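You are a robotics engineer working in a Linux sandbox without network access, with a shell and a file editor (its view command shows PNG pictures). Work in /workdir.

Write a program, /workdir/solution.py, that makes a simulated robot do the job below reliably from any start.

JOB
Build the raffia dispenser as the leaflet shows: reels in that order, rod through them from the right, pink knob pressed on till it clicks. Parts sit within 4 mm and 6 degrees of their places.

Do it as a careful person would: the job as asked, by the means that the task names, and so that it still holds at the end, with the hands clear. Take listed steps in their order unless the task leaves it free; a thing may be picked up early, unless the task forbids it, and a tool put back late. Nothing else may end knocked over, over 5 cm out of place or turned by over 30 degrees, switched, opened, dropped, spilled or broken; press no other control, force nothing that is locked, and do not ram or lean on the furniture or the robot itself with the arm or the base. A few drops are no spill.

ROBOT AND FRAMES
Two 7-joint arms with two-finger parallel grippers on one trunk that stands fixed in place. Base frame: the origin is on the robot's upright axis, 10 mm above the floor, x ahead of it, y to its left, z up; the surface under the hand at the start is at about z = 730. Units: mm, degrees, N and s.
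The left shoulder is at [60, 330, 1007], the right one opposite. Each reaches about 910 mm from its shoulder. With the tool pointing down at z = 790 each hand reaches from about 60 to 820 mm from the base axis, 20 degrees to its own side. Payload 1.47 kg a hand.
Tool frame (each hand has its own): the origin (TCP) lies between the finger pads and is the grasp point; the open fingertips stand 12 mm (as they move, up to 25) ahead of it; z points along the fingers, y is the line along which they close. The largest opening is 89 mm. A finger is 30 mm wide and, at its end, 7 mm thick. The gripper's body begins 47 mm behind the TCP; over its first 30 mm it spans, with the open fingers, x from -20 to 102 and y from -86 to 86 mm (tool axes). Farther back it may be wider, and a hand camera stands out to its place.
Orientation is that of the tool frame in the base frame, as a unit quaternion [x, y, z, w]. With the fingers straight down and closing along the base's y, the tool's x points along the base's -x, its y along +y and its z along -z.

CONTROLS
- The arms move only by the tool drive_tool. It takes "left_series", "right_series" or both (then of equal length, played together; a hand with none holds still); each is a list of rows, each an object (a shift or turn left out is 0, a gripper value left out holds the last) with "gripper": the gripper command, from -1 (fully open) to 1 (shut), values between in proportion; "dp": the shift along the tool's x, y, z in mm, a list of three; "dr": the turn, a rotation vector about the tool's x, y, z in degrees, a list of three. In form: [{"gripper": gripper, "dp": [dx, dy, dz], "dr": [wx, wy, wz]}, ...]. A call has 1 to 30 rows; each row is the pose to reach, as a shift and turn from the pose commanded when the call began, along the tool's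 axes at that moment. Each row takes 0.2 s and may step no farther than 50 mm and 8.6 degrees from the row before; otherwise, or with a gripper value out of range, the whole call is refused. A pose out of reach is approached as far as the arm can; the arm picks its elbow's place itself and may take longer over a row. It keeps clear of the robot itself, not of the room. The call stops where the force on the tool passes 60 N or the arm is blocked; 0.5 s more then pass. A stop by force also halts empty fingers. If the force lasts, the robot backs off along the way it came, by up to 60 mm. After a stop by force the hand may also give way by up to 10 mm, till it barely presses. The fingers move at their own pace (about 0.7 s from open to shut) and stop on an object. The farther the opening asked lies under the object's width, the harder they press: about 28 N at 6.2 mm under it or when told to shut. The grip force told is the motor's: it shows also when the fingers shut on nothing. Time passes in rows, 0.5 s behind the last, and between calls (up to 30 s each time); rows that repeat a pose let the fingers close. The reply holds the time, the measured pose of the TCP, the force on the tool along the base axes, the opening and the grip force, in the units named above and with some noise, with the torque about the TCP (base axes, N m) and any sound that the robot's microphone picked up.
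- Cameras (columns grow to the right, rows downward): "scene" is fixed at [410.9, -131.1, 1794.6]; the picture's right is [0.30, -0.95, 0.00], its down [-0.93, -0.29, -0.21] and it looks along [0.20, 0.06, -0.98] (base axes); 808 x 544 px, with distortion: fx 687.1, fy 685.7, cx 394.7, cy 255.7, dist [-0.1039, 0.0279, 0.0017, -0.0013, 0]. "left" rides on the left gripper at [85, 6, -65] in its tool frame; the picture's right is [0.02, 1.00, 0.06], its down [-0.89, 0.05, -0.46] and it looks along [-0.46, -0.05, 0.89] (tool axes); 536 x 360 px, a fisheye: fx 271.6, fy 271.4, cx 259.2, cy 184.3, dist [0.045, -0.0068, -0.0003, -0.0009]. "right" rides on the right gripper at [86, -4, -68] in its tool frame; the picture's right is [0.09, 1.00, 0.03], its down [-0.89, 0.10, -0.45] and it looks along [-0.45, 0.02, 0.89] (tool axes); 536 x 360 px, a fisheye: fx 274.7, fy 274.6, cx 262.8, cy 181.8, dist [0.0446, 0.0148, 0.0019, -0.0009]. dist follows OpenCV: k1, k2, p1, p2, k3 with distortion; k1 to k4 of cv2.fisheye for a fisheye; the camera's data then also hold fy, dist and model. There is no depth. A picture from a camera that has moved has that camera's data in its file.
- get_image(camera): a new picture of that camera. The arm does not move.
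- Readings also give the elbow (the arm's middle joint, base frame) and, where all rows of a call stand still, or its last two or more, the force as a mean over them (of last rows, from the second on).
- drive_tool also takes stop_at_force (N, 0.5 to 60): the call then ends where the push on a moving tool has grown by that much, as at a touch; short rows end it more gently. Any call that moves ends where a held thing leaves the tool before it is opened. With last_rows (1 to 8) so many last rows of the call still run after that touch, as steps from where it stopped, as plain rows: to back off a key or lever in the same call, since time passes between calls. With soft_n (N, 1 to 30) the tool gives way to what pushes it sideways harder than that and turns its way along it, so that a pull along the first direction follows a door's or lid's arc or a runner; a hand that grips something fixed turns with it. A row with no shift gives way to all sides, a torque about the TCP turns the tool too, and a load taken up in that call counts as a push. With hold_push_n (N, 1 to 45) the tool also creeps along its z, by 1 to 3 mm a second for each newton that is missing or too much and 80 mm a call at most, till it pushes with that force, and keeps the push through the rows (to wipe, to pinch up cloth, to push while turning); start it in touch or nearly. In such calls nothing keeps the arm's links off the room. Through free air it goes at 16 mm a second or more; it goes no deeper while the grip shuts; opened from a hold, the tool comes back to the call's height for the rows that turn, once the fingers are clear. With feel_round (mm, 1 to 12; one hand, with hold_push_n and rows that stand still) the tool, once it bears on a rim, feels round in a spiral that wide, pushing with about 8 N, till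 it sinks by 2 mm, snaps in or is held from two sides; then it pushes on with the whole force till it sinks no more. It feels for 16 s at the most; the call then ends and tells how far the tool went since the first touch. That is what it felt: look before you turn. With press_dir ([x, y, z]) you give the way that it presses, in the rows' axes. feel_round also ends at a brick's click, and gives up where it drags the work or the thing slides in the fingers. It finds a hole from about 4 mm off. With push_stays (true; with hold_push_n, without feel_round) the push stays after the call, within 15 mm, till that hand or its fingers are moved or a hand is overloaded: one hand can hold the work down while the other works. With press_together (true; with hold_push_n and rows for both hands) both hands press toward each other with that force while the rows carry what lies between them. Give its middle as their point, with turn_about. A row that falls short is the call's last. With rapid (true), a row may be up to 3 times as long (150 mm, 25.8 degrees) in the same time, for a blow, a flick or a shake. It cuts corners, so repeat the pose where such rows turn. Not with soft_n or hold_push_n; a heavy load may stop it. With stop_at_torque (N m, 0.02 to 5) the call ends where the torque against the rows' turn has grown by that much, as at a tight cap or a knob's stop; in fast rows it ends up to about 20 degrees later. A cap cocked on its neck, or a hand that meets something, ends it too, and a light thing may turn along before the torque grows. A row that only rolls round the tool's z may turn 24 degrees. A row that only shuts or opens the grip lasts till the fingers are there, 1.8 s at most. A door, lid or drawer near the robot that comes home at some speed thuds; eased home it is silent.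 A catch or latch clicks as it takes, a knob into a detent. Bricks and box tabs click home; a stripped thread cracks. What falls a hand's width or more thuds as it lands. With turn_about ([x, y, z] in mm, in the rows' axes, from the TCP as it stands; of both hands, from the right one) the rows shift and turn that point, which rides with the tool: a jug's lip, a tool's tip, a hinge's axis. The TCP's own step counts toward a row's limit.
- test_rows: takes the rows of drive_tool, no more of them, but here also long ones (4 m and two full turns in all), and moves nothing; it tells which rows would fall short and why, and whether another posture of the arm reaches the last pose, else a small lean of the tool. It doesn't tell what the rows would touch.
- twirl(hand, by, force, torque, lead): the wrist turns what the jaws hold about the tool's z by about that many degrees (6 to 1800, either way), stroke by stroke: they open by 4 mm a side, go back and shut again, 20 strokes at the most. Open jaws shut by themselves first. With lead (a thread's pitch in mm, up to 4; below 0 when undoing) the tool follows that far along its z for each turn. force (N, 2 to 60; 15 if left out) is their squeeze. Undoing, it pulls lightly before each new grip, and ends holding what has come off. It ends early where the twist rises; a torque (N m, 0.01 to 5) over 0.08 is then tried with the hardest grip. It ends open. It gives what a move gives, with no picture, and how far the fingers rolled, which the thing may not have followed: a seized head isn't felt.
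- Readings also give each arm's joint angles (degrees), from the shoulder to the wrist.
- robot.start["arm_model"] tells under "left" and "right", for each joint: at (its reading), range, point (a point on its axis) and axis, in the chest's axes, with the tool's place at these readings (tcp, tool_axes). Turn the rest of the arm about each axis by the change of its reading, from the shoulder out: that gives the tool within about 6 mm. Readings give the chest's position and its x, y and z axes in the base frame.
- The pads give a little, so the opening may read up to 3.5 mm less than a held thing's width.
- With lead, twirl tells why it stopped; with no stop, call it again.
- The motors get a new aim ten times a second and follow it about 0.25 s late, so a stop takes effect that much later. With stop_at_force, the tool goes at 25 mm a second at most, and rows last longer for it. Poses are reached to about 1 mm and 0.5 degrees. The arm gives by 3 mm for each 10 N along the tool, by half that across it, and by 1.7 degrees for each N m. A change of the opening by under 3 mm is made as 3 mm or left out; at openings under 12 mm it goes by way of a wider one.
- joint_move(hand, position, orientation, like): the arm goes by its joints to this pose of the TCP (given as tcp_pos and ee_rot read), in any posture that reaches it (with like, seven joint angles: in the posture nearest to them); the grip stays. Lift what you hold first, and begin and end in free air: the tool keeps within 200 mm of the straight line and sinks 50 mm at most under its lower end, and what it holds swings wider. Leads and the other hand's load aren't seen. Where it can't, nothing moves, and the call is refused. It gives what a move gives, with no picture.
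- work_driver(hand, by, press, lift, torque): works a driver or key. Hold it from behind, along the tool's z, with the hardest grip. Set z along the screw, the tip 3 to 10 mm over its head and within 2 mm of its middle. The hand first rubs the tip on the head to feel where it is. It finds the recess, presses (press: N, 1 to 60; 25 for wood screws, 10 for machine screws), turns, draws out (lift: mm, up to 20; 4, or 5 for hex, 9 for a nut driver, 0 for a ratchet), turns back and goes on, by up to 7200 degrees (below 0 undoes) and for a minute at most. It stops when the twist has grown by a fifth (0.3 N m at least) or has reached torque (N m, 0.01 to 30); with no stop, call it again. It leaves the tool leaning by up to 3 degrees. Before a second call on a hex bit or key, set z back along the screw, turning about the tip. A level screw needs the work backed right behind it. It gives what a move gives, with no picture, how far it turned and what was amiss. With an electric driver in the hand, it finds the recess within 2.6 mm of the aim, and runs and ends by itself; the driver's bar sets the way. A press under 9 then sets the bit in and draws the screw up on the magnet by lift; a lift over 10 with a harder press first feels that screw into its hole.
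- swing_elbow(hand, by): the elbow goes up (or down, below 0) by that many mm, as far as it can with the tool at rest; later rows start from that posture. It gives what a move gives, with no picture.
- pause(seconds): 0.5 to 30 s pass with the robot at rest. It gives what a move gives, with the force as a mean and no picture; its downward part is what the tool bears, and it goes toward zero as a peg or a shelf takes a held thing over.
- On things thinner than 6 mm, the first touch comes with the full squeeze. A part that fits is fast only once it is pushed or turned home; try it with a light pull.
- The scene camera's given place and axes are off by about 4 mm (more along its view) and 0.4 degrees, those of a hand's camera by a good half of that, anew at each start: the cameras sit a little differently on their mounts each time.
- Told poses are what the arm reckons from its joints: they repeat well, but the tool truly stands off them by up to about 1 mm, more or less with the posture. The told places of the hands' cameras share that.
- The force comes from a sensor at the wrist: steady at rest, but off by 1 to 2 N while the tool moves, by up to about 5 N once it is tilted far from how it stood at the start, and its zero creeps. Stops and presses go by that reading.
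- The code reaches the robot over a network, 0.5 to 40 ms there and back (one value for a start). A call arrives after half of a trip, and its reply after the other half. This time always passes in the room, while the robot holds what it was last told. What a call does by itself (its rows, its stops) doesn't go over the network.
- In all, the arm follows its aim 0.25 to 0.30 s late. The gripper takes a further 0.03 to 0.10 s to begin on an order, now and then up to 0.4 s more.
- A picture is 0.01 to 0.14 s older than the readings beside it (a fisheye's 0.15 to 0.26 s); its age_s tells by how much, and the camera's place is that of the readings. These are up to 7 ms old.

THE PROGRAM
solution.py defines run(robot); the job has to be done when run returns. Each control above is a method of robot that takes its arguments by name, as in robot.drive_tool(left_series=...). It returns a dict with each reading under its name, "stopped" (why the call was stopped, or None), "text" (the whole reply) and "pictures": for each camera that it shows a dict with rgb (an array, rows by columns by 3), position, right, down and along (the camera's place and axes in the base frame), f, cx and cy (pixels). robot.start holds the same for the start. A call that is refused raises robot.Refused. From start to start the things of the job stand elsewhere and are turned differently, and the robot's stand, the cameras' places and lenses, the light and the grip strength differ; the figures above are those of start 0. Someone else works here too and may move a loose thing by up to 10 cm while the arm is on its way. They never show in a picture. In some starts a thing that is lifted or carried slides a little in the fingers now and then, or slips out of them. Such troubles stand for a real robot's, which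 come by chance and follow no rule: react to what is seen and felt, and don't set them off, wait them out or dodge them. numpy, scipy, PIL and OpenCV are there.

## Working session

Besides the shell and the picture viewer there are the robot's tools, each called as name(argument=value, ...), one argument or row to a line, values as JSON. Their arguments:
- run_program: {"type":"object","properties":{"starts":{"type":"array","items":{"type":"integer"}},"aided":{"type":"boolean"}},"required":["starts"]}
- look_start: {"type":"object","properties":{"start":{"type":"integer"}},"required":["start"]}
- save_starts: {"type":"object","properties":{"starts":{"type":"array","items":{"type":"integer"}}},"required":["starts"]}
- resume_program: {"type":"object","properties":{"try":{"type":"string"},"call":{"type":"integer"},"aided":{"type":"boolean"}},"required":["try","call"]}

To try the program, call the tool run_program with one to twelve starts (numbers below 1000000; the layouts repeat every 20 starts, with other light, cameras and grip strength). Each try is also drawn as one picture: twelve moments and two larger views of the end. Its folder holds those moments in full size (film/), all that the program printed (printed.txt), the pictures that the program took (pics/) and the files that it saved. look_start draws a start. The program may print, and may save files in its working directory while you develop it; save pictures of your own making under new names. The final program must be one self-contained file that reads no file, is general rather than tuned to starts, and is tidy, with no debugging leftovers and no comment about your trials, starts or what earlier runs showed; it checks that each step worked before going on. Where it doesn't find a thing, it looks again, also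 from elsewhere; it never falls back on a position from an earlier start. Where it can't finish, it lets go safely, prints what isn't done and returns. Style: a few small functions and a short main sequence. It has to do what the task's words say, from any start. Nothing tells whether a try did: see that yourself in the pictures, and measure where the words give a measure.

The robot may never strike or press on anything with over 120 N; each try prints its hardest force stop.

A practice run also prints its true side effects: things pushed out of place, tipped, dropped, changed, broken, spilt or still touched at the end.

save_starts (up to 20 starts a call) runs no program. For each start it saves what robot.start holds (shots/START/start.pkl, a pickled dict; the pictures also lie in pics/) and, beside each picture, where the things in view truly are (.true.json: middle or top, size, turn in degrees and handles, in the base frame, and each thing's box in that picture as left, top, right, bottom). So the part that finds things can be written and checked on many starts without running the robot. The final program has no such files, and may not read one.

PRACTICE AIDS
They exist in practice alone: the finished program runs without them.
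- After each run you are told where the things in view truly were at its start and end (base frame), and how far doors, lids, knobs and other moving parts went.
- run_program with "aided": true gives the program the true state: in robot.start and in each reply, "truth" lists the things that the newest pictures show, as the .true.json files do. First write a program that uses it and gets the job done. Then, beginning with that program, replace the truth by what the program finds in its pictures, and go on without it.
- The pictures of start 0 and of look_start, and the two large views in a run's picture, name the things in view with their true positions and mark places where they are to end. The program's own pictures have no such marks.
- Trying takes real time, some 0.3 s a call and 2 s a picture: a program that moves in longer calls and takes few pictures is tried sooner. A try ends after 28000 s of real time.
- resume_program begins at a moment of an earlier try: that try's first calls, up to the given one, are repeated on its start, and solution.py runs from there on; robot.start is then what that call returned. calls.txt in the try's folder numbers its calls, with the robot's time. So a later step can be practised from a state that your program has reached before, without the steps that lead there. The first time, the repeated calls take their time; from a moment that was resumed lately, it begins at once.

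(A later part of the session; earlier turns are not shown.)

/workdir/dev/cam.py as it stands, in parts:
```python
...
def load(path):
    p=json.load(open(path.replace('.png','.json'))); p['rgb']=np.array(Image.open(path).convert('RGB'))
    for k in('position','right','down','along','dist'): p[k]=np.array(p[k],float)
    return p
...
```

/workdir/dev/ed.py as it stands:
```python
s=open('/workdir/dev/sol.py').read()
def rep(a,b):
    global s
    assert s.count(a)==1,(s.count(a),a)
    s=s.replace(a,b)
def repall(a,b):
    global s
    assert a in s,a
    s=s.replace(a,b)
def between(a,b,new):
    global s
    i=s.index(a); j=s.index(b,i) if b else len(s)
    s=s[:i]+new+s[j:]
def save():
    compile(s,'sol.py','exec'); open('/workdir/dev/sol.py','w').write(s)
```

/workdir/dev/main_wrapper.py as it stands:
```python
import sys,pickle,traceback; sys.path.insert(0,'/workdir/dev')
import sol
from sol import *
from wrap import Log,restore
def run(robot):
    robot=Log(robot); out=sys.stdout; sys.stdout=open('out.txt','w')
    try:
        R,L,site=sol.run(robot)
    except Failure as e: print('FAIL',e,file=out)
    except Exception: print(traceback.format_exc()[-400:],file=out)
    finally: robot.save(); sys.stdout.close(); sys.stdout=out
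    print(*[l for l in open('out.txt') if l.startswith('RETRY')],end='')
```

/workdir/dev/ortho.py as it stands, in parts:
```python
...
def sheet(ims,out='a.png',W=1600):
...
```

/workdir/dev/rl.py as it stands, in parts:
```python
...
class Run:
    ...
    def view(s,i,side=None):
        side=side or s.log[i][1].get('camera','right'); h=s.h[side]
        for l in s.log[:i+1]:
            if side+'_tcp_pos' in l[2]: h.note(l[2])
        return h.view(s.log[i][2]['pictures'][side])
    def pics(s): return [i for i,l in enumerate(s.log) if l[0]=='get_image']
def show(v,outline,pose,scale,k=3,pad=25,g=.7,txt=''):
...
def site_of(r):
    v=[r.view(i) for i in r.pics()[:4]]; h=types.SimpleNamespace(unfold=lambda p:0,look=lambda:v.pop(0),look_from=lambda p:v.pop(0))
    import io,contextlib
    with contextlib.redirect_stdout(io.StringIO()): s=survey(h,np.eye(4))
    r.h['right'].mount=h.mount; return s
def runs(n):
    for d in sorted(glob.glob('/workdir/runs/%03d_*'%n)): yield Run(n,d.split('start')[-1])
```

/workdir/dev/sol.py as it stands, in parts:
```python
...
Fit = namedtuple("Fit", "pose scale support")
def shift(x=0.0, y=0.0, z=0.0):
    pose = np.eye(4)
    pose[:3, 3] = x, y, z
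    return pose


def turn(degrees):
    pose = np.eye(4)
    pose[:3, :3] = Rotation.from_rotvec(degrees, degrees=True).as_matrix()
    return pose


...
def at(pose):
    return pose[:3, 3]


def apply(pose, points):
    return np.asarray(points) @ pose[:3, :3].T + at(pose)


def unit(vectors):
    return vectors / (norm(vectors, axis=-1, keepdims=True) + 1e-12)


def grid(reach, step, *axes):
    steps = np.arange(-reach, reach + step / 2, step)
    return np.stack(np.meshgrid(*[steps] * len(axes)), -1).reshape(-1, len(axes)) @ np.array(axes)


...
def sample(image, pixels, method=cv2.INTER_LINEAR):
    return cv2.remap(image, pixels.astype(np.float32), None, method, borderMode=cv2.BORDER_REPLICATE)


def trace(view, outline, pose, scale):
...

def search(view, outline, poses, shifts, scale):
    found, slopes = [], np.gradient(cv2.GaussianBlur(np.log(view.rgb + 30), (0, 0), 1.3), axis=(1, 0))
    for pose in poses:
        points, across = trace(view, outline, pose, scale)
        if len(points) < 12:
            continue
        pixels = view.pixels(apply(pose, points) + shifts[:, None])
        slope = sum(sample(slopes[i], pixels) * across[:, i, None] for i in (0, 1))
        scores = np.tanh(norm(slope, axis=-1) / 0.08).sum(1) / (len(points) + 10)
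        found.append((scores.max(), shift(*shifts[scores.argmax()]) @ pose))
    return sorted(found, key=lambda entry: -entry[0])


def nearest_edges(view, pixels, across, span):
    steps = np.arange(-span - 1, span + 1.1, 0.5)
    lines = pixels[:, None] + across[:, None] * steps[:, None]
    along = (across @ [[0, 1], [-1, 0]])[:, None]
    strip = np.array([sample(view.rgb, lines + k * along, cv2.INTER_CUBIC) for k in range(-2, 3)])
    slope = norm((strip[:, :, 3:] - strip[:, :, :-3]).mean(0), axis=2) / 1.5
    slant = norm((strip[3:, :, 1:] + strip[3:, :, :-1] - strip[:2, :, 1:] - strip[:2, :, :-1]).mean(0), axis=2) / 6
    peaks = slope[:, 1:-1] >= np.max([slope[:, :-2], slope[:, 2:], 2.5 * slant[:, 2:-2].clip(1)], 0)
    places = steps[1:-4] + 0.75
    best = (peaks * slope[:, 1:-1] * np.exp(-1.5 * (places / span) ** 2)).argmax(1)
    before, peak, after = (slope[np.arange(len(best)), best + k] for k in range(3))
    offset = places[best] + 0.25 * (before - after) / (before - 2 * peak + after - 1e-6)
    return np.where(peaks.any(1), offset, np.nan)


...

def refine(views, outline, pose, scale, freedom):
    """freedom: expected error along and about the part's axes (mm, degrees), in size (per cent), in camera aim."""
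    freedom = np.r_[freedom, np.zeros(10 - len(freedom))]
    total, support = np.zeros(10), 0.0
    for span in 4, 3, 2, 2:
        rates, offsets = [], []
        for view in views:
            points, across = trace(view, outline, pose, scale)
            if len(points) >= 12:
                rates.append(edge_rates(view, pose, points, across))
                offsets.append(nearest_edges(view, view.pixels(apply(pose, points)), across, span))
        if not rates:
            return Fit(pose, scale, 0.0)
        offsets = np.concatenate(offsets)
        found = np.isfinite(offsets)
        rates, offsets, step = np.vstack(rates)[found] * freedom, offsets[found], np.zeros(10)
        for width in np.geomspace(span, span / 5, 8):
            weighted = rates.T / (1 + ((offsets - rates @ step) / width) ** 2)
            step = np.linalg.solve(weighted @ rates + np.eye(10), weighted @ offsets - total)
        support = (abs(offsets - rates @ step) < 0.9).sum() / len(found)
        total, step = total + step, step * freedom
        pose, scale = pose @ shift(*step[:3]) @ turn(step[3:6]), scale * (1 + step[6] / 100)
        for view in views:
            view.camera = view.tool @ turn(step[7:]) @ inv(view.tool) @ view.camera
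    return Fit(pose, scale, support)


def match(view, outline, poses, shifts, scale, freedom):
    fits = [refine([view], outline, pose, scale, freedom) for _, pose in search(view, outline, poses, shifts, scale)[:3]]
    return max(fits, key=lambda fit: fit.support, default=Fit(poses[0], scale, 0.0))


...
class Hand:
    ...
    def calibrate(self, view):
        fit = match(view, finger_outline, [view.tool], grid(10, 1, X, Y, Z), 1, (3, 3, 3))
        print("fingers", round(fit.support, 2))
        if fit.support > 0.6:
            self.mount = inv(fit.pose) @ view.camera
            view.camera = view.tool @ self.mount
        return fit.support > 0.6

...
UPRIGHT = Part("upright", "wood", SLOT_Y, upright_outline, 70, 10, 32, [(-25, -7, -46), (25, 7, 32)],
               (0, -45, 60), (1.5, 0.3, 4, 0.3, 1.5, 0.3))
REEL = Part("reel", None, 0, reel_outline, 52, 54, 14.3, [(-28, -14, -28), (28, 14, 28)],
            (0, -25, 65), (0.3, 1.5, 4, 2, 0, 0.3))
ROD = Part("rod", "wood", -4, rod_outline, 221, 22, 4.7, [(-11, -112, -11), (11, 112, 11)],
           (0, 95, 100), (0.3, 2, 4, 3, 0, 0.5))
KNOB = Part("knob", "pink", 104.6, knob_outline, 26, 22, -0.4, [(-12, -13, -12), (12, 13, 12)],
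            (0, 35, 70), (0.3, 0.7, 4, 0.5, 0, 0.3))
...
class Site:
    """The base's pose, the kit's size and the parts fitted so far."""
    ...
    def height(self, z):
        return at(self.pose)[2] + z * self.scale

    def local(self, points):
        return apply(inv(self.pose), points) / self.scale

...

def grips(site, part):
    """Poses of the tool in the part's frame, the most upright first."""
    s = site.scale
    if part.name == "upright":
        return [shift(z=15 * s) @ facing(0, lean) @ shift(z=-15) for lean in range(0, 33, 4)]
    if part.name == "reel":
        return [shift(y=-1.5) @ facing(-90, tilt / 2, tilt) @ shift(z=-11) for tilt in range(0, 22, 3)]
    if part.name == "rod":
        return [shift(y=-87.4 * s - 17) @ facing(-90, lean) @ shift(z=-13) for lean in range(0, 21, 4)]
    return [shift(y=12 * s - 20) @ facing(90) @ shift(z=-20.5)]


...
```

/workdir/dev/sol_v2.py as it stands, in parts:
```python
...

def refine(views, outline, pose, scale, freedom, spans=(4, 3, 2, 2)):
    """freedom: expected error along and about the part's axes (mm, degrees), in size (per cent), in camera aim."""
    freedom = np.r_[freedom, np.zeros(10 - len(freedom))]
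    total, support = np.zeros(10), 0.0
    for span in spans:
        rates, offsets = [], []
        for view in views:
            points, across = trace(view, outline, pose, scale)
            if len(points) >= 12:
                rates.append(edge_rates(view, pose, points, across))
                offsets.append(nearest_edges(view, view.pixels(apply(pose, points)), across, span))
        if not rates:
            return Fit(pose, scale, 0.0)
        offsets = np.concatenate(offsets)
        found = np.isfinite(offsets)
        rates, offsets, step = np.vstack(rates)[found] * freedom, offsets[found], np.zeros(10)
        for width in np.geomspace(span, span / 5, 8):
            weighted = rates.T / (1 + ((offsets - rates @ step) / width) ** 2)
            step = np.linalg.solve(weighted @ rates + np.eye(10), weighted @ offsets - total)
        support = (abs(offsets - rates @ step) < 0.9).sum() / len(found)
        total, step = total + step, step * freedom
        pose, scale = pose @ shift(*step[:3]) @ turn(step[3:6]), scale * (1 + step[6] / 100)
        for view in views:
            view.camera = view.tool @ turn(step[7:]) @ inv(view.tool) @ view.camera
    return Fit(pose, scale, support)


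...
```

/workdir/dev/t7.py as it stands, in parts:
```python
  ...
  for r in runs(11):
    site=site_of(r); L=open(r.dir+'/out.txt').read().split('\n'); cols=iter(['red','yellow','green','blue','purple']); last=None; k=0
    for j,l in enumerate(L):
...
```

run_program(
  starts=[47,41,50,43,45,56],
  aided=true,
)

```text
start 47: the program ran to its end; ended at 298 s after 233 calls; force stops 0; side effects: rr blue was dropped, not set down; picture: runs/014_start47/film.png
truly, at the start (base frame, mm): dispenser upright middle [566.0, -27.0, 783.0], turned -180.0 degrees; dispenser upright middle [565.0, 45.0, 783.0], turned -180.0 degrees; red raffia reel middle [401.0, 20.0, 772.0], turned -35.0 degrees; yellow raffia reel middle [401.0, -96.0, 772.0], turned -36.0 degrees; green raffia reel middle [400.0, 136.0, 772.0], turned -33.0 degrees; blue raffia reel middle [401.0, -38.0, 772.0], turned -35.0 degrees; purple raffia reel middle [401.0, 78.0, 772.0], turned -34.0 degrees; dispenser rod middle [403.0, -476.0, 763.0], turned -45.0 degrees; end knob middle [402.0, -152.0, 758.0], turned -81.0 degrees; dispenser base middle [523.0, -221.0, 761.0], turned -90.0 degrees; raffia dispenser project board middle [484.0, -221.0, 747.0], turned -90.0 degrees; raffia dispenser leaflet middle [805.0, -221.0, 867.0], turned -90.0 degrees
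truly, at the end (base frame, mm): dispenser upright middle [516.0, -106.0, 759.0], turned -77.0 degrees; dispenser upright middle [504.0, 4.0, 767.0], turned -84.0 degrees; red raffia reel middle [506.0, -283.0, 792.0], turned 96.0 degrees; yellow raffia reel middle [412.0, -101.0, 765.0], turned 0.0 degrees; green raffia reel middle [401.0, 136.0, 772.0], turned -7.0 degrees; blue raffia reel middle [487.0, -61.0, 756.0], turned -80.0 degrees; purple raffia reel middle [401.0, 78.0, 772.0], turned -29.0 degrees; dispenser rod middle [476.0, -455.0, 751.0], turned 149.0 degrees; end knob middle [516.0, -30.0, 755.0], turned -81.0 degrees; dispenser base middle [523.0, -221.0, 761.0], turned -90.0 degrees; raffia dispenser project board middle [484.0, -221.0, 747.0], turned -90.0 degrees; yellow t-shirt middle [623.0, 336.0, 770.0], its own corners (two of the hem, then the upper outer ends) [[563.0, 311.0, 736.0], [613.0, 358.0, 736.0], [729.0, 325.0, 736.0], [648.0, 296.0, 736.0]], the middle of its top edge [639.0, 314.0, 811.0], 17% lying open; raffia dispenser leaflet middle [805.0, -221.0, 867.0], turned -90.0 degrees

start 41: the program ran to its end; ended at 306 s after 244 calls; force stops 0; side effects: rr red on the floor; rr green was dropped, not set down; picture: runs/014_start41/film.png
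truly, at the start (base frame, mm): dispenser upright middle [697.0, -1.0, 788.0], turned -180.0 degrees; dispenser upright middle [696.0, 74.0, 788.0], turned -180.0 degrees; red raffia reel middle [528.0, 49.0, 776.0], turned -178.0 degrees; yellow raffia reel middle [529.0, -63.0, 777.0], turned -93.0 degrees; green raffia reel middle [528.0, 167.0, 777.0], turned 97.0 degrees; blue raffia reel middle [528.0, -11.0, 776.0], turned -177.0 degrees; purple raffia reel middle [528.0, 108.0, 776.0], turned -179.0 degrees; dispenser rod middle [529.0, -459.0, 767.0], turned -66.0 degrees; end knob middle [529.0, -127.0, 762.0], turned -93.0 degrees; raffia dispenser project board middle [613.0, -199.0, 751.0], turned -90.0 degrees; dispenser base middle [652.0, -198.0, 765.0], turned -90.0 degrees
truly, at the end (base frame, mm): dispenser upright middle [734.0, -139.0, 752.0], turned -51.0 degrees; dispenser upright middle [578.0, -167.0, 760.0], turned 133.0 degrees; red raffia reel middle [-631.0, -425.0, 25.0], turned 7.0 degrees; yellow raffia reel middle [529.0, -63.0, 776.0], turned 0.0 degrees; green raffia reel middle [607.0, -17.0, 760.0], turned 83.0 degrees; blue raffia reel middle [528.0, -11.0, 776.0], turned -154.0 degrees; purple raffia reel middle [583.0, -101.0, 774.0], turned -112.0 degrees; dispenser rod middle [585.0, -443.0, 755.0], turned 135.0 degrees; end knob middle [571.0, -69.0, 758.0], turned 146.0 degrees; dispenser base middle [652.0, -198.0, 765.0], turned -90.0 degrees; raffia dispenser project board middle [613.0, -199.0, 751.0], turned -90.0 degrees; raffia dispenser leaflet middle [929.0, -260.0, 871.0], turned -95.0 degrees

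start 50: the program ran to its end; ended at 272 s after 224 calls; force stops 0; side effects: rr purple is still touched; rr yellow was dropped, not set down; picture: runs/014_start50/film.png
truly, at the start (base frame, mm): dispenser upright middle [468.0, 7.0, 795.0], turned -179.0 degrees; dispenser upright middle [466.0, 77.0, 795.0], turned -179.0 degrees; red raffia reel middle [308.0, 50.0, 784.0], turned -165.0 degrees; yellow raffia reel middle [311.0, -63.0, 784.0], turned -165.0 degrees; green raffia reel middle [305.0, 162.0, 784.0], turned -165.0 degrees; blue raffia reel middle [309.0, -6.0, 784.0], turned -165.0 degrees; purple raffia reel middle [307.0, 106.0, 784.0], turned -165.0 degrees; dispenser rod middle [320.0, -430.0, 775.0], turned -41.0 degrees; end knob middle [312.0, -117.0, 770.0], turned -89.0 degrees; dispenser base middle [430.0, -181.0, 774.0], turned -89.0 degrees; raffia dispenser project board middle [393.0, -182.0, 760.0], turned -89.0 degrees; raffia dispenser leaflet middle [679.0, -68.0, 881.0], turned -90.0 degrees; yellow t-shirt middle [521.0, 377.0, 783.0], its own corners (two of the hem, then the upper outer ends) [[461.0, 351.0, 749.0], [511.0, 400.0, 749.0], [627.0, 369.0, 749.0], [546.0, 339.0, 749.0]], the middle of its top edge [537.0, 356.0, 825.0], 17% lying open
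truly, at the end (base frame, mm): dispenser upright middle [385.0, -141.0, 779.0], turned -84.0 degrees; dispenser upright middle [457.0, 46.0, 776.0], turned 156.0 degrees; red raffia reel middle [363.0, -259.0, 782.0], turned -98.0 degrees; yellow raffia reel middle [371.0, -60.0, 782.0], turned -149.0 degrees; green raffia reel middle [305.0, 162.0, 784.0], turned 1.0 degrees; blue raffia reel middle [309.0, -6.0, 784.0], turned 1.0 degrees; purple raffia reel middle [172.0, -170.0, 762.0], turned 0.0 degrees; dispenser rod middle [411.0, -405.0, 764.0], turned 170.0 degrees; end knob middle [386.0, 2.0, 767.0], turned 34.0 degrees; dispenser base middle [430.0, -181.0, 774.0], turned -89.0 degrees; raffia dispenser project board middle [393.0, -182.0, 760.0], turned -89.0 degrees; yellow t-shirt middle [521.0, 377.0, 783.0], its own corners (two of the hem, then the upper outer ends) [[461.0, 351.0, 749.0], [511.0, 400.0, 749.0], [627.0, 369.0, 749.0], [546.0, 339.0, 749.0]], the middle of its top edge [537.0, 356.0, 825.0], 17% lying open

start 43: the program ran to its end; ended at 285 s after 234 calls; force stops 0; side effects: rr post1 was dropped, not set down; picture: runs/014_start43/film.png
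truly, at the start (base frame, mm): dispenser upright middle [526.0, 31.0, 785.0], turned -174.0 degrees; dispenser upright middle [518.0, 104.0, 785.0], turned -174.0 degrees; red raffia reel middle [356.0, 62.0, 774.0], turned -131.0 degrees; yellow raffia reel middle [369.0, -54.0, 774.0], turned 110.0 degrees; green raffia reel middle [344.0, 178.0, 774.0], turned -132.0 degrees; blue raffia reel middle [362.0, 4.0, 774.0], turned -131.0 degrees; purple raffia reel middle [350.0, 120.0, 774.0], turned -132.0 degrees; dispenser rod middle [410.0, -434.0, 764.0], turned -33.0 degrees; end knob middle [375.0, -110.0, 759.0], turned -85.0 degrees; dispenser base middle [503.0, -167.0, 763.0], turned -84.0 degrees; raffia dispenser project board middle [464.0, -171.0, 749.0], turned -84.0 degrees; yellow t-shirt middle [545.0, 397.0, 771.0], its own corners (two of the hem, then the upper outer ends) [[488.0, 366.0, 737.0], [533.0, 419.0, 737.0], [651.0, 398.0, 737.0], [573.0, 361.0, 737.0]], the middle of its top edge [563.0, 377.0, 813.0], 17% lying open; raffia dispenser leaflet middle [755.0, -50.0, 869.0], turned -92.0 degrees
truly, at the end (base frame, mm): dispenser upright middle [463.0, -47.0, 768.0], turned -175.0 degrees; dispenser upright middle [494.0, 82.0, 762.0], turned -128.0 degrees; red raffia reel middle [454.0, -102.0, 795.0], turned 10.0 degrees; yellow raffia reel middle [450.0, 60.0, 763.0], turned -84.0 degrees; green raffia reel middle [406.0, -95.0, 771.0], turned 6.0 degrees; blue raffia reel middle [362.0, 4.0, 774.0], turned -140.0 degrees; purple raffia reel middle [350.0, 120.0, 774.0], turned -139.0 degrees; dispenser rod middle [492.0, -418.0, 753.0], turned 66.0 degrees; end knob middle [452.0, -14.0, 756.0], turned -147.0 degrees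; dispenser base middle [503.0, -167.0, 763.0], turned -84.0 degrees; raffia dispenser project board middle [464.0, -171.0, 749.0], turned -84.0 degrees; yellow t-shirt middle [545.0, 397.0, 771.0], its own corners (two of the hem, then the upper outer ends) [[488.0, 366.0, 737.0], [533.0, 419.0, 737.0], [651.0, 398.0, 737.0], [573.0, 361.0, 737.0]], the middle of its top edge [563.0, 377.0, 813.0], 17% lying open

start 45: the program ran to its end; ended at 286 s after 225 calls; force stops 0; side effects: rr yellow on the floor; rr blue was dropped, not set down; picture: runs/014_start45/film.png
truly, at the start (base frame, mm): dispenser upright middle [646.0, 21.0, 790.0], turned -176.0 degrees; dispenser upright middle [641.0, 94.0, 790.0], turned -176.0 degrees; red raffia reel middle [476.0, 59.0, 778.0], turned -166.0 degrees; yellow raffia reel middle [484.0, -59.0, 778.0], turned -166.0 degrees; green raffia reel middle [468.0, 176.0, 778.0], turned -166.0 degrees; blue raffia reel middle [480.0, 0.0, 778.0], turned -166.0 degrees; purple raffia reel middle [472.0, 117.0, 778.0], turned -166.0 degrees; dispenser rod middle [509.0, -444.0, 768.0], turned -80.0 degrees; end knob middle [487.0, -116.0, 764.0], turned -86.0 degrees; raffia dispenser project board middle [575.0, -181.0, 753.0], turned -86.0 degrees; dispenser base middle [614.0, -178.0, 767.0], turned -86.0 degrees; yellow t-shirt middle [680.0, 384.0, 775.0], its own corners (two of the hem, then the upper outer ends) [[622.0, 355.0, 741.0], [669.0, 405.0, 741.0], [786.0, 380.0, 741.0], [706.0, 346.0, 741.0]], the middle of its top edge [697.0, 363.0, 817.0], 17% lying open
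truly, at the end (base frame, mm): dispenser upright middle [584.0, -39.0, 772.0], turned -178.0 degrees; dispenser upright middle [471.0, -135.0, 772.0], turned -171.0 degrees; red raffia reel middle [478.0, 59.0, 778.0], turned -175.0 degrees; yellow raffia reel middle [-208.0, -1467.0, 27.0], turned 66.0 degrees; green raffia reel middle [538.0, -87.0, 769.0], turned 99.0 degrees; blue raffia reel middle [562.0, 20.0, 762.0], turned 114.0 degrees; purple raffia reel middle [475.0, 118.0, 778.0], turned -176.0 degrees; dispenser rod middle [581.0, -419.0, 757.0], turned 106.0 degrees; end knob middle [524.0, -32.0, 760.0], turned -175.0 degrees; dispenser base middle [616.0, -178.0, 767.0], turned -86.0 degrees; raffia dispenser project board middle [577.0, -181.0, 753.0], turned -86.0 degrees

start 56: the program ran to its end; ended at 288 s after 244 calls; force stops 0; side effects: rr blue was dropped, not set down; picture: runs/014_start56/film.png
truly, at the start (base frame, mm): dispenser upright middle [509.0, -38.0, 780.0], turned -175.0 degrees; dispenser upright middle [503.0, 37.0, 780.0], turned -175.0 degrees; red raffia reel middle [336.0, -2.0, 769.0], turned -172.0 degrees; yellow raffia reel middle [346.0, -122.0, 769.0], turned -173.0 degrees; green raffia reel middle [326.0, 117.0, 769.0], turned -170.0 degrees; blue raffia reel middle [341.0, -62.0, 769.0], turned -94.0 degrees; purple raffia reel middle [331.0, 57.0, 769.0], turned -172.0 degrees; dispenser rod middle [379.0, -512.0, 759.0], turned -54.0 degrees; end knob middle [351.0, -179.0, 754.0], turned -84.0 degrees; dispenser base middle [481.0, -240.0, 758.0], turned -85.0 degrees; raffia dispenser project board middle [441.0, -244.0, 743.0], turned -85.0 degrees; raffia dispenser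 leaflet middle [756.0, -206.0, 863.0], turned -84.0 degrees; yellow t-shirt middle [535.0, 323.0, 765.0], its own corners (two of the hem, then the upper outer ends) [[477.0, 293.0, 731.0], [524.0, 344.0, 731.0], [641.0, 321.0, 731.0], [562.0, 285.0, 731.0]], the middle of its top edge [552.0, 302.0, 807.0], 17% lying open
truly, at the end (base frame, mm): dispenser upright middle [482.0, -179.0, 781.0], turned -166.0 degrees; dispenser upright middle [542.0, 30.0, 757.0], turned 131.0 degrees; red raffia reel middle [401.0, -18.0, 769.0], turned 145.0 degrees; yellow raffia reel middle [346.0, -122.0, 769.0], turned -135.0 degrees; green raffia reel middle [326.0, 117.0, 769.0], turned -123.0 degrees; blue raffia reel middle [453.0, 6.0, 766.0], turned -159.0 degrees; purple raffia reel middle [405.0, -57.0, 766.0], turned 106.0 degrees; dispenser rod middle [488.0, -482.0, 747.0], turned 121.0 degrees; end knob middle [402.0, -96.0, 750.0], turned -160.0 degrees; dispenser base middle [481.0, -240.0, 758.0], turned -85.0 degrees; raffia dispenser project board middle [441.0, -244.0, 743.0], turned -85.0 degrees; yellow t-shirt middle [535.0, 323.0, 765.0], its own corners (two of the hem, then the upper outer ends) [[477.0, 293.0, 731.0], [524.0, 344.0, 731.0], [641.0, 321.0, 731.0], [562.0, 285.0, 731.0]], the middle of its top edge [552.0, 302.0, 807.0], 17% lying open; raffia dispenser leaflet middle [756.0, -206.0, 863.0], turned -84.0 degrees
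```

```bash
cd /workdir; cp solution.py dev/scatter.py; cp dev/main_wrapper.py solution.py; cd dev; cat > e.py <<'E'
from ed import *
rep('''        print("fingers", round(fit.support, 2))\n''','')
rep("def grips(site, part):",'''def attitudes(part):
    """Turns that cover the ways in which the part may have come to lie."""
    tilts, step = {"upright": ([(0, 0), (0, 90), (30, 0), (60, 0), *product((75, 90, 105), (-15, 0, 15)),
                                (120, 0), (90, -35), (90, 35), (90, -60), (90, 60)], 15),
                   "reel": ([(tilt, 0) for tilt in range(0, 91, 15)], 15),
                   "knob": ([(tilt, 0) for tilt in range(0, 91, 30)], 20),
                   "rod": ([(-2, 0), (8, 0)], 2)}[part.name]
    return [turn(yaw * Z) @ turn(roll * Y) @ turn(tilt * X) for tilt, roll in tilts for yaw in range(0, 360, step)]


def examine(views, site, part, rough):
    poses = [shift(*rough) @ attitude for attitude in attitudes(part)]
    guesses = [pose for view in views[1:] for _, pose in search(view, part.outline, poses, grid(24, 3, X, Y), site.scale)[:8]]
    freedom = (5, 5, 5, 8, 8 * (part.name == "upright"), 8)
    fits = [refine(views, part.outline, pose, site.scale, freedom, (10, 6, 4, 2)) for pose in guesses]
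    best = max(fits, key=lambda fit: fit.support)
    return refine(views, part.outline, best.pose, site.scale, freedom)


def grips(site, part):''')
rep("scale, freedom):\n    \"\"\"freedom","scale, freedom, spans=(4, 3, 2, 2)):\n    \"\"\"freedom")
rep("for span in 4, 3, 2, 2:","for span in spans:")
save()
E
python e.py; cat > mk14.py <<'E'
from rl import *
D=[]
for r in runs(14):
    site=site_of(r)
    for l in open(r.dir+'/out.txt'):
        if l.startswith('SKIP'): print(r.dir[-2:],l.strip())
        if l.startswith('DROP'):
            _,name,n,t=l.split(' ',3); t=eval(t); n=int(n); P=[i for i in r.pics() if n<i<=n+12]
            if len(P)<4 or t['centre'][2]<700: continue
            t2=min([x for x in r.log[P[-1]][2]['truth'] if x['name']==t['name']] or [dict(centre=[0,0,0])],key=lambda x:norm(np.subtract(x['centre'],t['centre'])))
            if norm(np.subtract(t2['centre'],t['centre']))>2: print('moving',name,t['centre'],t2['centre']); continue
            V=[r.view(i) for i in [n]+P]
            for v in V: v.rgb=v.rgb.astype(np.uint8)
            D.append((r.dir[-2:],name,t,(site.pose,site.scale),V))
pickle.dump(D,open('d14.pkl','wb')); print(len(D))
E
python mk14.py; cat > t8.py <<'E'
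from rl import *
import time
D=pickle.load(open('d14.pkl','rb')); rng=np.random.default_rng(0); ims=[]
for j,(s,name,t,st,V) in enumerate(D):
    part={'upright':UPRIGHT,'rod':ROD,'knob':KNOB}.get(name,REEL._replace(colour=name))
    if part.name not in sys.argv[1:]: continue
    site=Site(*st); V=[copy(v) for v in V]
    for v in V: v.rgb=v.rgb.astype(np.float32)
    rough=np.array(t['centre'])+rng.uniform(-10,10,3); rough[2]=site.height({'reel':6}.get(part.name,-3)); t0=time.time()
    f=examine(V[1:],site,part,rough); ax=f.pose[:3,2 if name=='upright' else 1]
    print(j,s,name,'z',site.local(t['centre'])[2].round(),'err',(at(f.pose)-t['centre']).round(1),'tilt',t['tilt'],np.degrees(np.arccos(ax[2])).round(),round(f.support,2),round(time.time()-t0))
    ims.append(show(V[3],part.outline,f.pose,site.scale,k=1.5 if name!='knob' else 3,pad=25,txt=str(j)))
sheet(ims,out=sys.argv[1]+'.png')
E
(python t8.py upright > o1 &  python t8.py reel knob rod > o2; wait); cat o1 o2
```

```text
41 SKIP the right hand did not get where it should
43 SKIP the right hand did not get where it should
45 SKIP the right hand did not get where it should
45 SKIP the right hand did not get where it should
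47 SKIP the right hand did not get where it should
50 SKIP the right hand did not get where it should
50 SKIP the right hand did not get where it should
50 SKIP the right hand did not get where it should
50 SKIP the right hand did not get where it should
33
1 41 upright z 26.0 err [ -6.4  21.  -27.9] tilt 90 98.0 0.3 5
4 41 upright z -10.0 err [ 4.4  4.9 -1.1] tilt 90 90.0 0.91 5
10 43 upright z 8.0 err [-6.   0.2  0. ] tilt 90 90.0 0.86 5
13 45 upright z 9.0 err [  4.6   3.1 -10.6] tilt 90 91.0 0.55 6
15 45 upright z 9.0 err [  1.3   1.6 -11.5] tilt 90 91.0 0.54 5
21 47 upright z 1.0 err [-5.7 -0.5 -0.1] tilt 85 86.0 0.81 5
24 50 upright z 6.0 err [-0.7 -4.1 -1.2] tilt 90 90.0 0.84 5
27 56 upright z 25.0 err [  0.3   9.3 -35.7] tilt 0 85.0 0.41 5
31 56 upright z 26.0 err [-10.3 -21.2 -28.5] tilt 90 91.0 0.39 5
0 41 knob z -4.0 err [ 0.4  1.6 -0.9] tilt 89 91.0 0.55 1
2 41 purple z 12.0 err [-0.2  0.8 -0.7] tilt 90 90.0 0.69 2
3 41 green z -2.0 err [-0.5  1.1 -1. ] tilt 0 2.0 0.76 2
5 41 rod z -7.0 err [ 0.8  1.1 -0.6] tilt 92 92.0 0.85 7
6 43 knob z -4.0 err [-0.2  0.1 -0.3] tilt 180 1.0 0.9 1
7 43 green z 11.0 err [0.5 0.3 0.9] tilt 90 90.0 0.72 2
8 43 red z 36.0 err [ 10.6   7.5 -20.3] tilt 92 83.0 0.38 2
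9 43 yellow z 3.0 err [-0.3 -0.1 -0.2] tilt 13 14.0 0.77 2
11 43 rod z -7.0 err [ 0.5 -0.3 -1. ] tilt 92 92.0 0.83 7
12 45 knob z -3.0 err [-0.3  1.5 -0.8] tilt 90 90.0 0.66 1
14 45 green z 6.0 err [ 0.4  1.8 -0.2] tilt 17 19.0 0.66 2
16 45 rod z -6.0 err [ 1.   1.7 -1.5] tilt 92 92.0 0.71 7
17 47 knob z -3.0 err [ 0.6  0.8 -1.5] tilt 180 1.0 0.89 1
18 47 yellow z 9.0 err [-0.8  1.1 -1.1] tilt 156 25.0 0.67 2
19 47 blue z -2.0 err [ 0.1  0.9 -1.5] tilt 180 2.0 0.66 2
20 47 red z 35.0 err [ 11.4  10.7 -25.1] tilt 0 28.0 0.29 2
22 47 rod z -7.0 err [ 0.1  1.1 -1.1] tilt 92 92.0 0.75 7
23 50 knob z -4.0 err [ 1.4  0.4 -1.3] tilt 90 91.0 0.67 1
25 50 rod z -7.0 err [ 2.5 -0.9 -1.5] tilt 92 92.0 0.81 7
26 56 knob z -5.0 err [ 0.7 -0.6 -0.2] tilt 90 91.0 0.75 1
28 56 blue z 12.0 err [ 0.6 -0.5 -1. ] tilt 90 90.0 0.65 3
29 56 purple z 12.0 err [ 1.1 -0.1 -0.9] tilt 90 90.0 0.71 3
30 56 red z 14.0 err [ 0.4  0.  -0.2] tilt 56 56.0 0.72 3
32 56 rod z -8.0 err [ 0.2 -0.6 -0.5] tilt 92 92.0 0.84 8
```

```bash
cd /workdir/dev; grep -h -B1 "^SKIP" ../runs/014_*/out.txt | grep "#" | cut -c1-220; cat > e.py <<'E'
from ed import *
between("def search(","def nearest_edges",'''def search(views, outline, poses, shifts, scale):
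    """The poses, each with the shift that lays its outline best on the pictures' edges; the best come first."""
    scores, counts = np.zeros((len(poses), len(shifts))), np.full(len(poses), 10)
    for view in views:
        slopes = np.gradient(cv2.GaussianBlur(np.log(view.rgb + 30), (0, 0), 1.3), axis=(1, 0))
        for i, pose in enumerate(poses):
            points, across = trace(view, outline, pose, scale)
            if len(points) >= 12:
                pixels = view.pixels(apply(pose, points) + shifts[:, None])
                slope = sum(sample(slopes[axis], pixels) * across[:, axis, None] for axis in (0, 1))
                scores[i] += np.tanh(norm(slope, axis=-1) / 0.08).sum(1)
                counts[i] += len(points)
    return [shift(*shifts[scores[i].argmax()]) @ poses[i] for i in np.argsort(-scores.max(1) / counts)]


''')
rep("for _, pose in search(view, outline, poses, shifts, scale)[:3]]","for pose in search([view], outline, poses, shifts, scale)[:3]]")
rep(", default=Fit(poses[0], scale, 0.0))",")")
between("def examine","def grips",'''def examine(views, site, part, rough):
    guesses, ray = [], rough - at(views[0].camera)
    for height in -6, 10, 26:
        middle = rough + ray * (site.height(height) - rough[2]) / ray[2]
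        poses = [shift(*middle) @ attitude for attitude in attitudes(part)]
        guesses += search(views[:1], part.outline, poses, grid(24, 3, X, Y), site.scale)[:15]
    guesses = search(views, part.outline, guesses, grid(3, 1, X, Y, 3 * unit(ray)), site.scale)[:12]
    freedom = (5, 5, 5, 8, 8 * (part.name == "upright"), 8)
    fits = [refine(views, part.outline, pose, site.scale, freedom, (8, 6, 4, 3, 2, 2)) for pose in guesses]
    return max(fits, key=lambda fit: fit.support)


''')
save()
E
python e.py; sed -i 's/f=examine(V\[1:\]/f=examine([V[3],V[1],V[2],V[4]]/; s/rough\[2\]=site.height({.reel.:6}.get(part.name,-3)); //; s/(at(f.pose)-t/(at(f.pose@shift(z=-6.3*(name=="upright")))-t/' t8.py; (python t8.py upright > o1 &  python t8.py reel knob > o2; wait); cat o1 o2
```

```text
  #133 drive t170.1 r [315.5,-222.1,944.5] F[0.4,0.0,0.0] o88.8 g0.1 j[-50,118,138,145,-65,134,-175] right hand out of reach, approached as far as the arm can: row 1 (row 1: joint 2, 7 at its end (1 is at the shoulder); 
  #71 drive t87.4 r [493.8,-9.8,881.4] F[-0.3,0.1,0.1] o88.8 g0.0 j[-139,-8,175,130,31,20,-175] right hand out of reach, approached as far as the arm can: row 4 (row 4: joint 3, 7 at its end (1 is at the shoulder); short
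  #100 drive t129.3 r [468.1,-311.4,950.4] F[-0.3,-0.1,0.0] o88.9 g0.0 j[-52,117,140,125,-88,140,-176] right hand out of reach, approached as far as the arm can: row 1 (row 1: joint 2, 7 at its end (1 is at the shoulder)
  #158 drive t202.4 r [530.2,-32.6,885.5] F[0.0,0.0,-0.2] o88.9 g0.0 j[-144,-11,175,126,30,23,-176] right hand out of reach, approached as far as the arm can: row 4 (row 4: joint 3, 7 at its end (1 is at the shoulder); s
  #70 drive t94.2 r [531.1,-74.8,880.1] F[0.3,0.3,-0.1] o88.8 g0.0 j[-147,-8,175,131,30,21,-177] right hand out of reach, approached as far as the arm can: row 4 (row 4: joint 3, 7 at its end (1 is at the shoulder); shor
  #105 drive t126.8 r [333.6,-131.3,886.1] F[-0.7,0.3,0.9] o88.4 g0.1 j[-93,99,100,168,-88,66,-82] right hand out of reach, approached as far as the arm can: row 4 (row 4: the arm would meet the robot's body; short by 3.
  #132 drive t160.8 r [321.2,-302.3,893.3] F[0.0,0.1,0.7] o88.4 g0.0 j[-160,61,144,176,-18,46,-172] right hand out of reach, approached as far as the arm can: row 3 (row 3: the arm would meet the robot's body; short by 6
  #159 drive t195.4 r [130.9,-187.2,898.5] F[-0.5,-0.5,0.5] o88.8 g0.0 j[123,-107,-23,181,-43,108,-63] right hand out of reach, approached as far as the arm can: row 2 (row 2: the arm would meet the robot's body; short b
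  #189 drive t231.4 r [347.1,-222.7,886.7] F[-0.4,-0.4,0.6] o88.8 g0.1 j[-115,105,99,168,-76,72,-103] right hand out of reach, approached as far as the arm can: row 4 (row 4: the arm would meet the robot's body; short by
1 41 upright z 26.0 err [0.6 1.6 0. ] tilt 90 91.0 0.91 6
4 41 upright z -10.0 err [-0.5  0.9 -1.1] tilt 90 90.0 0.92 6
10 43 upright z 8.0 err [0.3 0.6 0. ] tilt 90 90.0 0.87 6
13 45 upright z 9.0 err [-0.5  2.1  0. ] tilt 90 90.0 0.86 6
15 45 upright z 9.0 err [-0.2  1.1  0. ] tilt 90 90.0 0.86 6
21 47 upright z 1.0 err [ 0.5  0.7 -0.5] tilt 85 86.0 0.82 6
24 50 upright z 6.0 err [ 1.8  1.7 -1.2] tilt 90 90.0 0.85 6
27 56 upright z 25.0 err [-6.1  1.4  3.6] tilt 0 88.0 0.44 6
31 56 upright z 26.0 err [ 1.  -0.4 -0.4] tilt 90 90.0 0.93 6
0 41 knob z -4.0 err [ 0.4  1.6 -0.9] tilt 89 91.0 0.55 2
2 41 purple z 12.0 err [-0.3  0.7 -0.6] tilt 90 90.0 0.71 3
3 41 green z -2.0 err [-0.5  1.1 -1. ] tilt 0 2.0 0.76 3
6 43 knob z -4.0 err [-0.2  0.1 -0.3] tilt 180 1.0 0.9 2
7 43 green z 11.0 err [0.5 0.3 0.9] tilt 90 90.0 0.72 3
8 43 red z 36.0 err [-0.   0.6  0.7] tilt 92 88.0 0.72 3
9 43 yellow z 3.0 err [-0.3 -0.1 -0.2] tilt 13 14.0 0.78 3
12 45 knob z -3.0 err [-0.3  1.5 -0.8] tilt 90 90.0 0.68 2
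14 45 green z 6.0 err [ 0.5  1.8 -0.2] tilt 17 20.0 0.67 3
17 47 knob z -3.0 err [ 0.6  0.8 -1.5] tilt 180 1.0 0.89 2
18 47 yellow z 9.0 err [-0.8  1.1 -1.1] tilt 156 25.0 0.67 3
19 47 blue z -2.0 err [ 0.1  0.9 -1.4] tilt 180 2.0 0.67 3
20 47 red z 35.0 err [ 0.2  1.1 -1. ] tilt 0 1.0 0.76 3
23 50 knob z -4.0 err [ 1.5  0.4 -1.4] tilt 90 91.0 0.69 2
26 56 knob z -5.0 err [ 0.7 -0.6 -0.3] tilt 90 91.0 0.76 2
28 56 blue z 12.0 err [ 0.6 -0.5 -1. ] tilt 90 90.0 0.66 3
29 56 purple z 12.0 err [ 1.1 -0.1 -0.9] tilt 90 90.0 0.71 3
30 56 red z 14.0 err [ 0.4  0.1 -0.1] tilt 56 56.0 0.74 3
```

```bash
cd /workdir/runs; for d in 012_*; do grep -h "snap" $d/out.txt | sed 's/ j\[[^]]*\]//g; s/ [lr] \[[^]]*\]//g' | cut -c1-110;  grep -h "^eased" $d/out.txt | tail -1; done;  grep -h "^check" 012_*/out.txt | awk '{print $2, $NF}' | sort | awk '{if(c[$1]++<22)a[$1]=a[$1]" "$2} END{for(k in a) print k,a[k]}'; grep -h "^check knob" 012_*/out.txt; grep -h "^follow" 012_*/out.txt | awk '{print $NF}' | sort | head -8 | xargs;  grep -h "^leaflet" 012_*/out.txt | cut -c9-62 | xargs -d'\n' -n3; grep -c "^insert" 012_*/out.txt | xargs
```

```text
  #274 drive t364.8 F[-2.2,20.5,1.1] o0.0 g22.7 F[0.8,-20.7,0.0] o0.0 g22.0 heard: snap
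eased [-1.42  1.71] [-0.1 -0.4 -0.4] [0.2 2.5 0.1]
  #271 drive t362.4 F[0.0,20.8,0.6] o0.0 g22.3 F[-0.4,-20.1,0.2] o0.0 g22.1 heard: snap
eased [-1.5  1.9] [-0.8 -0.5  0.5] [ 0.1  3.7 -0.2]
  #265 drive t353.8 F[-1.6,12.8,2.9] o0.0 g15.7 F[-1.1,-12.3,0.9] o0.0 g15.9 heard: snap
eased [-1.01  0.69] [-0.1  0.2  0.2] [0.  1.8 0.4]
  #273 drive t366.3 F[-2.6,14.4,6.9] o0.0 g21.7 F[0.5,-17.5,1.8] o0.0 g21.9 heard: snap
eased [-1.48  2.08] [ 0.3 -0.4 -0.2] [0.  2.8 0.8]
  #237 drive t331.1 F[0.6,5.4,-0.3] o21.5 g27.7 F[-0.2,-6.5,0.2] o0.0 g21.6 heard: snap
eased [-3.21  3.12] [-0.6 -0.2  0. ] [0.7 2.6 0.1]
  #265 drive t359.1 F[0.8,13.0,2.8] o0.0 g21.2 F[-1.8,-15.3,2.9] o0.0 g20.9 heard: snap
eased [-2.16  1.46] [-0.6  0.3 -0.1] [ 0.6  1.3 -0.6]
  #267 drive t355.4 F[-3.1,24.4,9.5] o0.0 g22.2 F[1.4,-24.0,0.6] o0.0 g21.4 heard: snap
eased [-0.56  0.72] [0.6 0.2 0.3] [ 0.6 -0.9  0.4]
  #241 drive t331.5 F[0.8,7.3,-0.8] o21.6 g27.4 F[-0.9,-7.6,0.3] o0.0 g22.1 heard: snap
eased [-3.47  3.24] [ 0.2  0.3 -0.3] [-0.8  2.2 -0.5]
  #264 drive t359.2 F[-1.7,12.9,2.7] o0.0 g22.5 F[0.1,-15.0,3.2] o0.0 g22.0 heard: snap
eased [-1.69  0.82] [0.1 0.1 0.2] [0.1 4.  0.6]
rod  0.0 0.0 0.0 0.0 0.0 0.0 0.0 0.0 0.0 0.0 0.75 0.8 0.85 0.85 0.85 0.85 0.86 0.95 0.95 1.0
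upright  0.82 0.9 0.92 0.92 0.92 0.93 0.93 0.93 0.93 0.95 0.95 0.95 0.96 0.97 0.97 0.98 0.98 0.98 0.98 0.98 1.0
reel  0.67 0.68 0.72 0.72 0.73 0.73 0.73 0.73 0.74 0.74 0.74 0.74 0.74 0.75 0.75 0.75 0.75 0.75 0.75 0.75 0.76 0.77
knob  0.0 0.0 0.0 0.0 0.0 0.0 0.0 0.0 0.0 0.73 0.75 0.8 0.8 0.8 0.82 0.83 0.87 0.93
check knob [0. 0. 0.] [0. 0. 0.] 0.0
check knob [ 0.04 -0.28 -0.07] [0.08 0.   0.03] 0.83
check knob [0. 0. 0.] [0. 0. 0.] 0.0
check knob [ 0.58 -0.66  0.05] [ 0.21 -0.    0.15] 0.82
check knob [-0.  0.  0.] [0. 0. 0.] 0.0
check knob [ 0.19 -0.89 -0.09] [-0.09  0.   -0.15] 0.75
check knob [0. 0. 0.] [ 0.  0. -0.] 0.0
check knob [ 0.27 -0.87 -0.4 ] [ 0.07  0.   -0.06] 0.8
check knob [ 0. -0.  0.] [0. 0. 0.] 0.0
check knob [ 0.49 -0.65 -0.25] [ 0.19 -0.    0.05] 0.8
check knob [0. 0. 0.] [0. 0. 0.] 0.0
check knob [-0.28 -0.98 -0.14] [ 0.13 -0.   -0.05] 0.73
check knob [0. 0. 0.] [ 0.  0. -0.] 0.0
check knob [-0.26 -0.78 -0.11] [ 0.25 -0.    0.18] 0.8
check knob [0. 0. 0.] [0. 0. 0.] 0.0
check knob [ 0.75 -0.3  -0.24] [-0.    0.   -0.11] 0.87
check knob [0. 0. 0.] [0. 0. 0.] 0.0
check knob [ 0.35 -0.31 -0.14] [ 0.02  0.   -0.08] 0.93
0.67 0.75 0.75 0.76 0.76 0.77 0.78 0.78
[(0.15, 'rygbp'), (0.23, 'rygbp'), (0.41, 'ygbpr'), (0 [(0.23, 'rygbp'), (0.26, 'rygbp'), (0.42, 'ygbpr'), (0 [(0.23, 'rygbp'), (0.23, 'rygbp'), (0.26, 'rygbp'), (0
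[(0.11, 'rygbp'), (0.2, 'rygbp'), (0.44, 'ygbpr'), (0. [(0.25, 'rygbp'), (0.28, 'rygbp'), (0.46, 'ygbpr'), (0 [(0.25, 'rygbp'), (0.25, 'rygbp'), (0.28, 'rygbp'), (0
[(0.29, 'rygbp'), (0.34, 'rygbp'), (0.48, 'ygbpr'), (0 [(0.29, 'rygbp'), (0.3, 'rygbp'), (0.33, 'rygbp'), (0. [(0.29, 'rygbp'), (0.3, 'rygbp'), (0.31, 'rygbp'), (0.
[(0.14, 'rygbp'), (0.14, 'rygbp'), (0.4, 'ygbpr'), (0. [] []
[(0.21, 'rygbp'), (0.21, 'rygbp'), (0.44, 'ygbpr'), (0 [(0.24, 'rygbp'), (0.25, 'rygbp'), (0.47, 'ygbpr'), (0 [(0.19, 'rygbp'), (0.22, 'rygbp'), (0.24, 'rygbp'), (0
[(0.16, 'rygbp'), (0.19, 'rygbp'), (0.42, 'ygbpr'), (0 [(0.23, 'rygbp'), (0.28, 'rygbp'), (0.46, 'ygbpr'), (0 [(0.2, 'rygbp'), (0.23, 'rygbp'), (0.23, 'rygbp'), (0.
[(0.14, 'rygbp'), (0.15, 'rygbp'), (0.39, 'ygbpr'), (0
012_start22/out.txt:8 012_start25/out.txt:9 012_start26/out.txt:9 012_start27/out.txt:0 012_start28/out.txt:9 012_start29/out.txt:9 012_start33/out.txt:9 012_start35/out.txt:9 012_start36/out.txt:9 012_start37/out.txt:9 012_start38/out.txt:9 012_start39/out.txt:1
```

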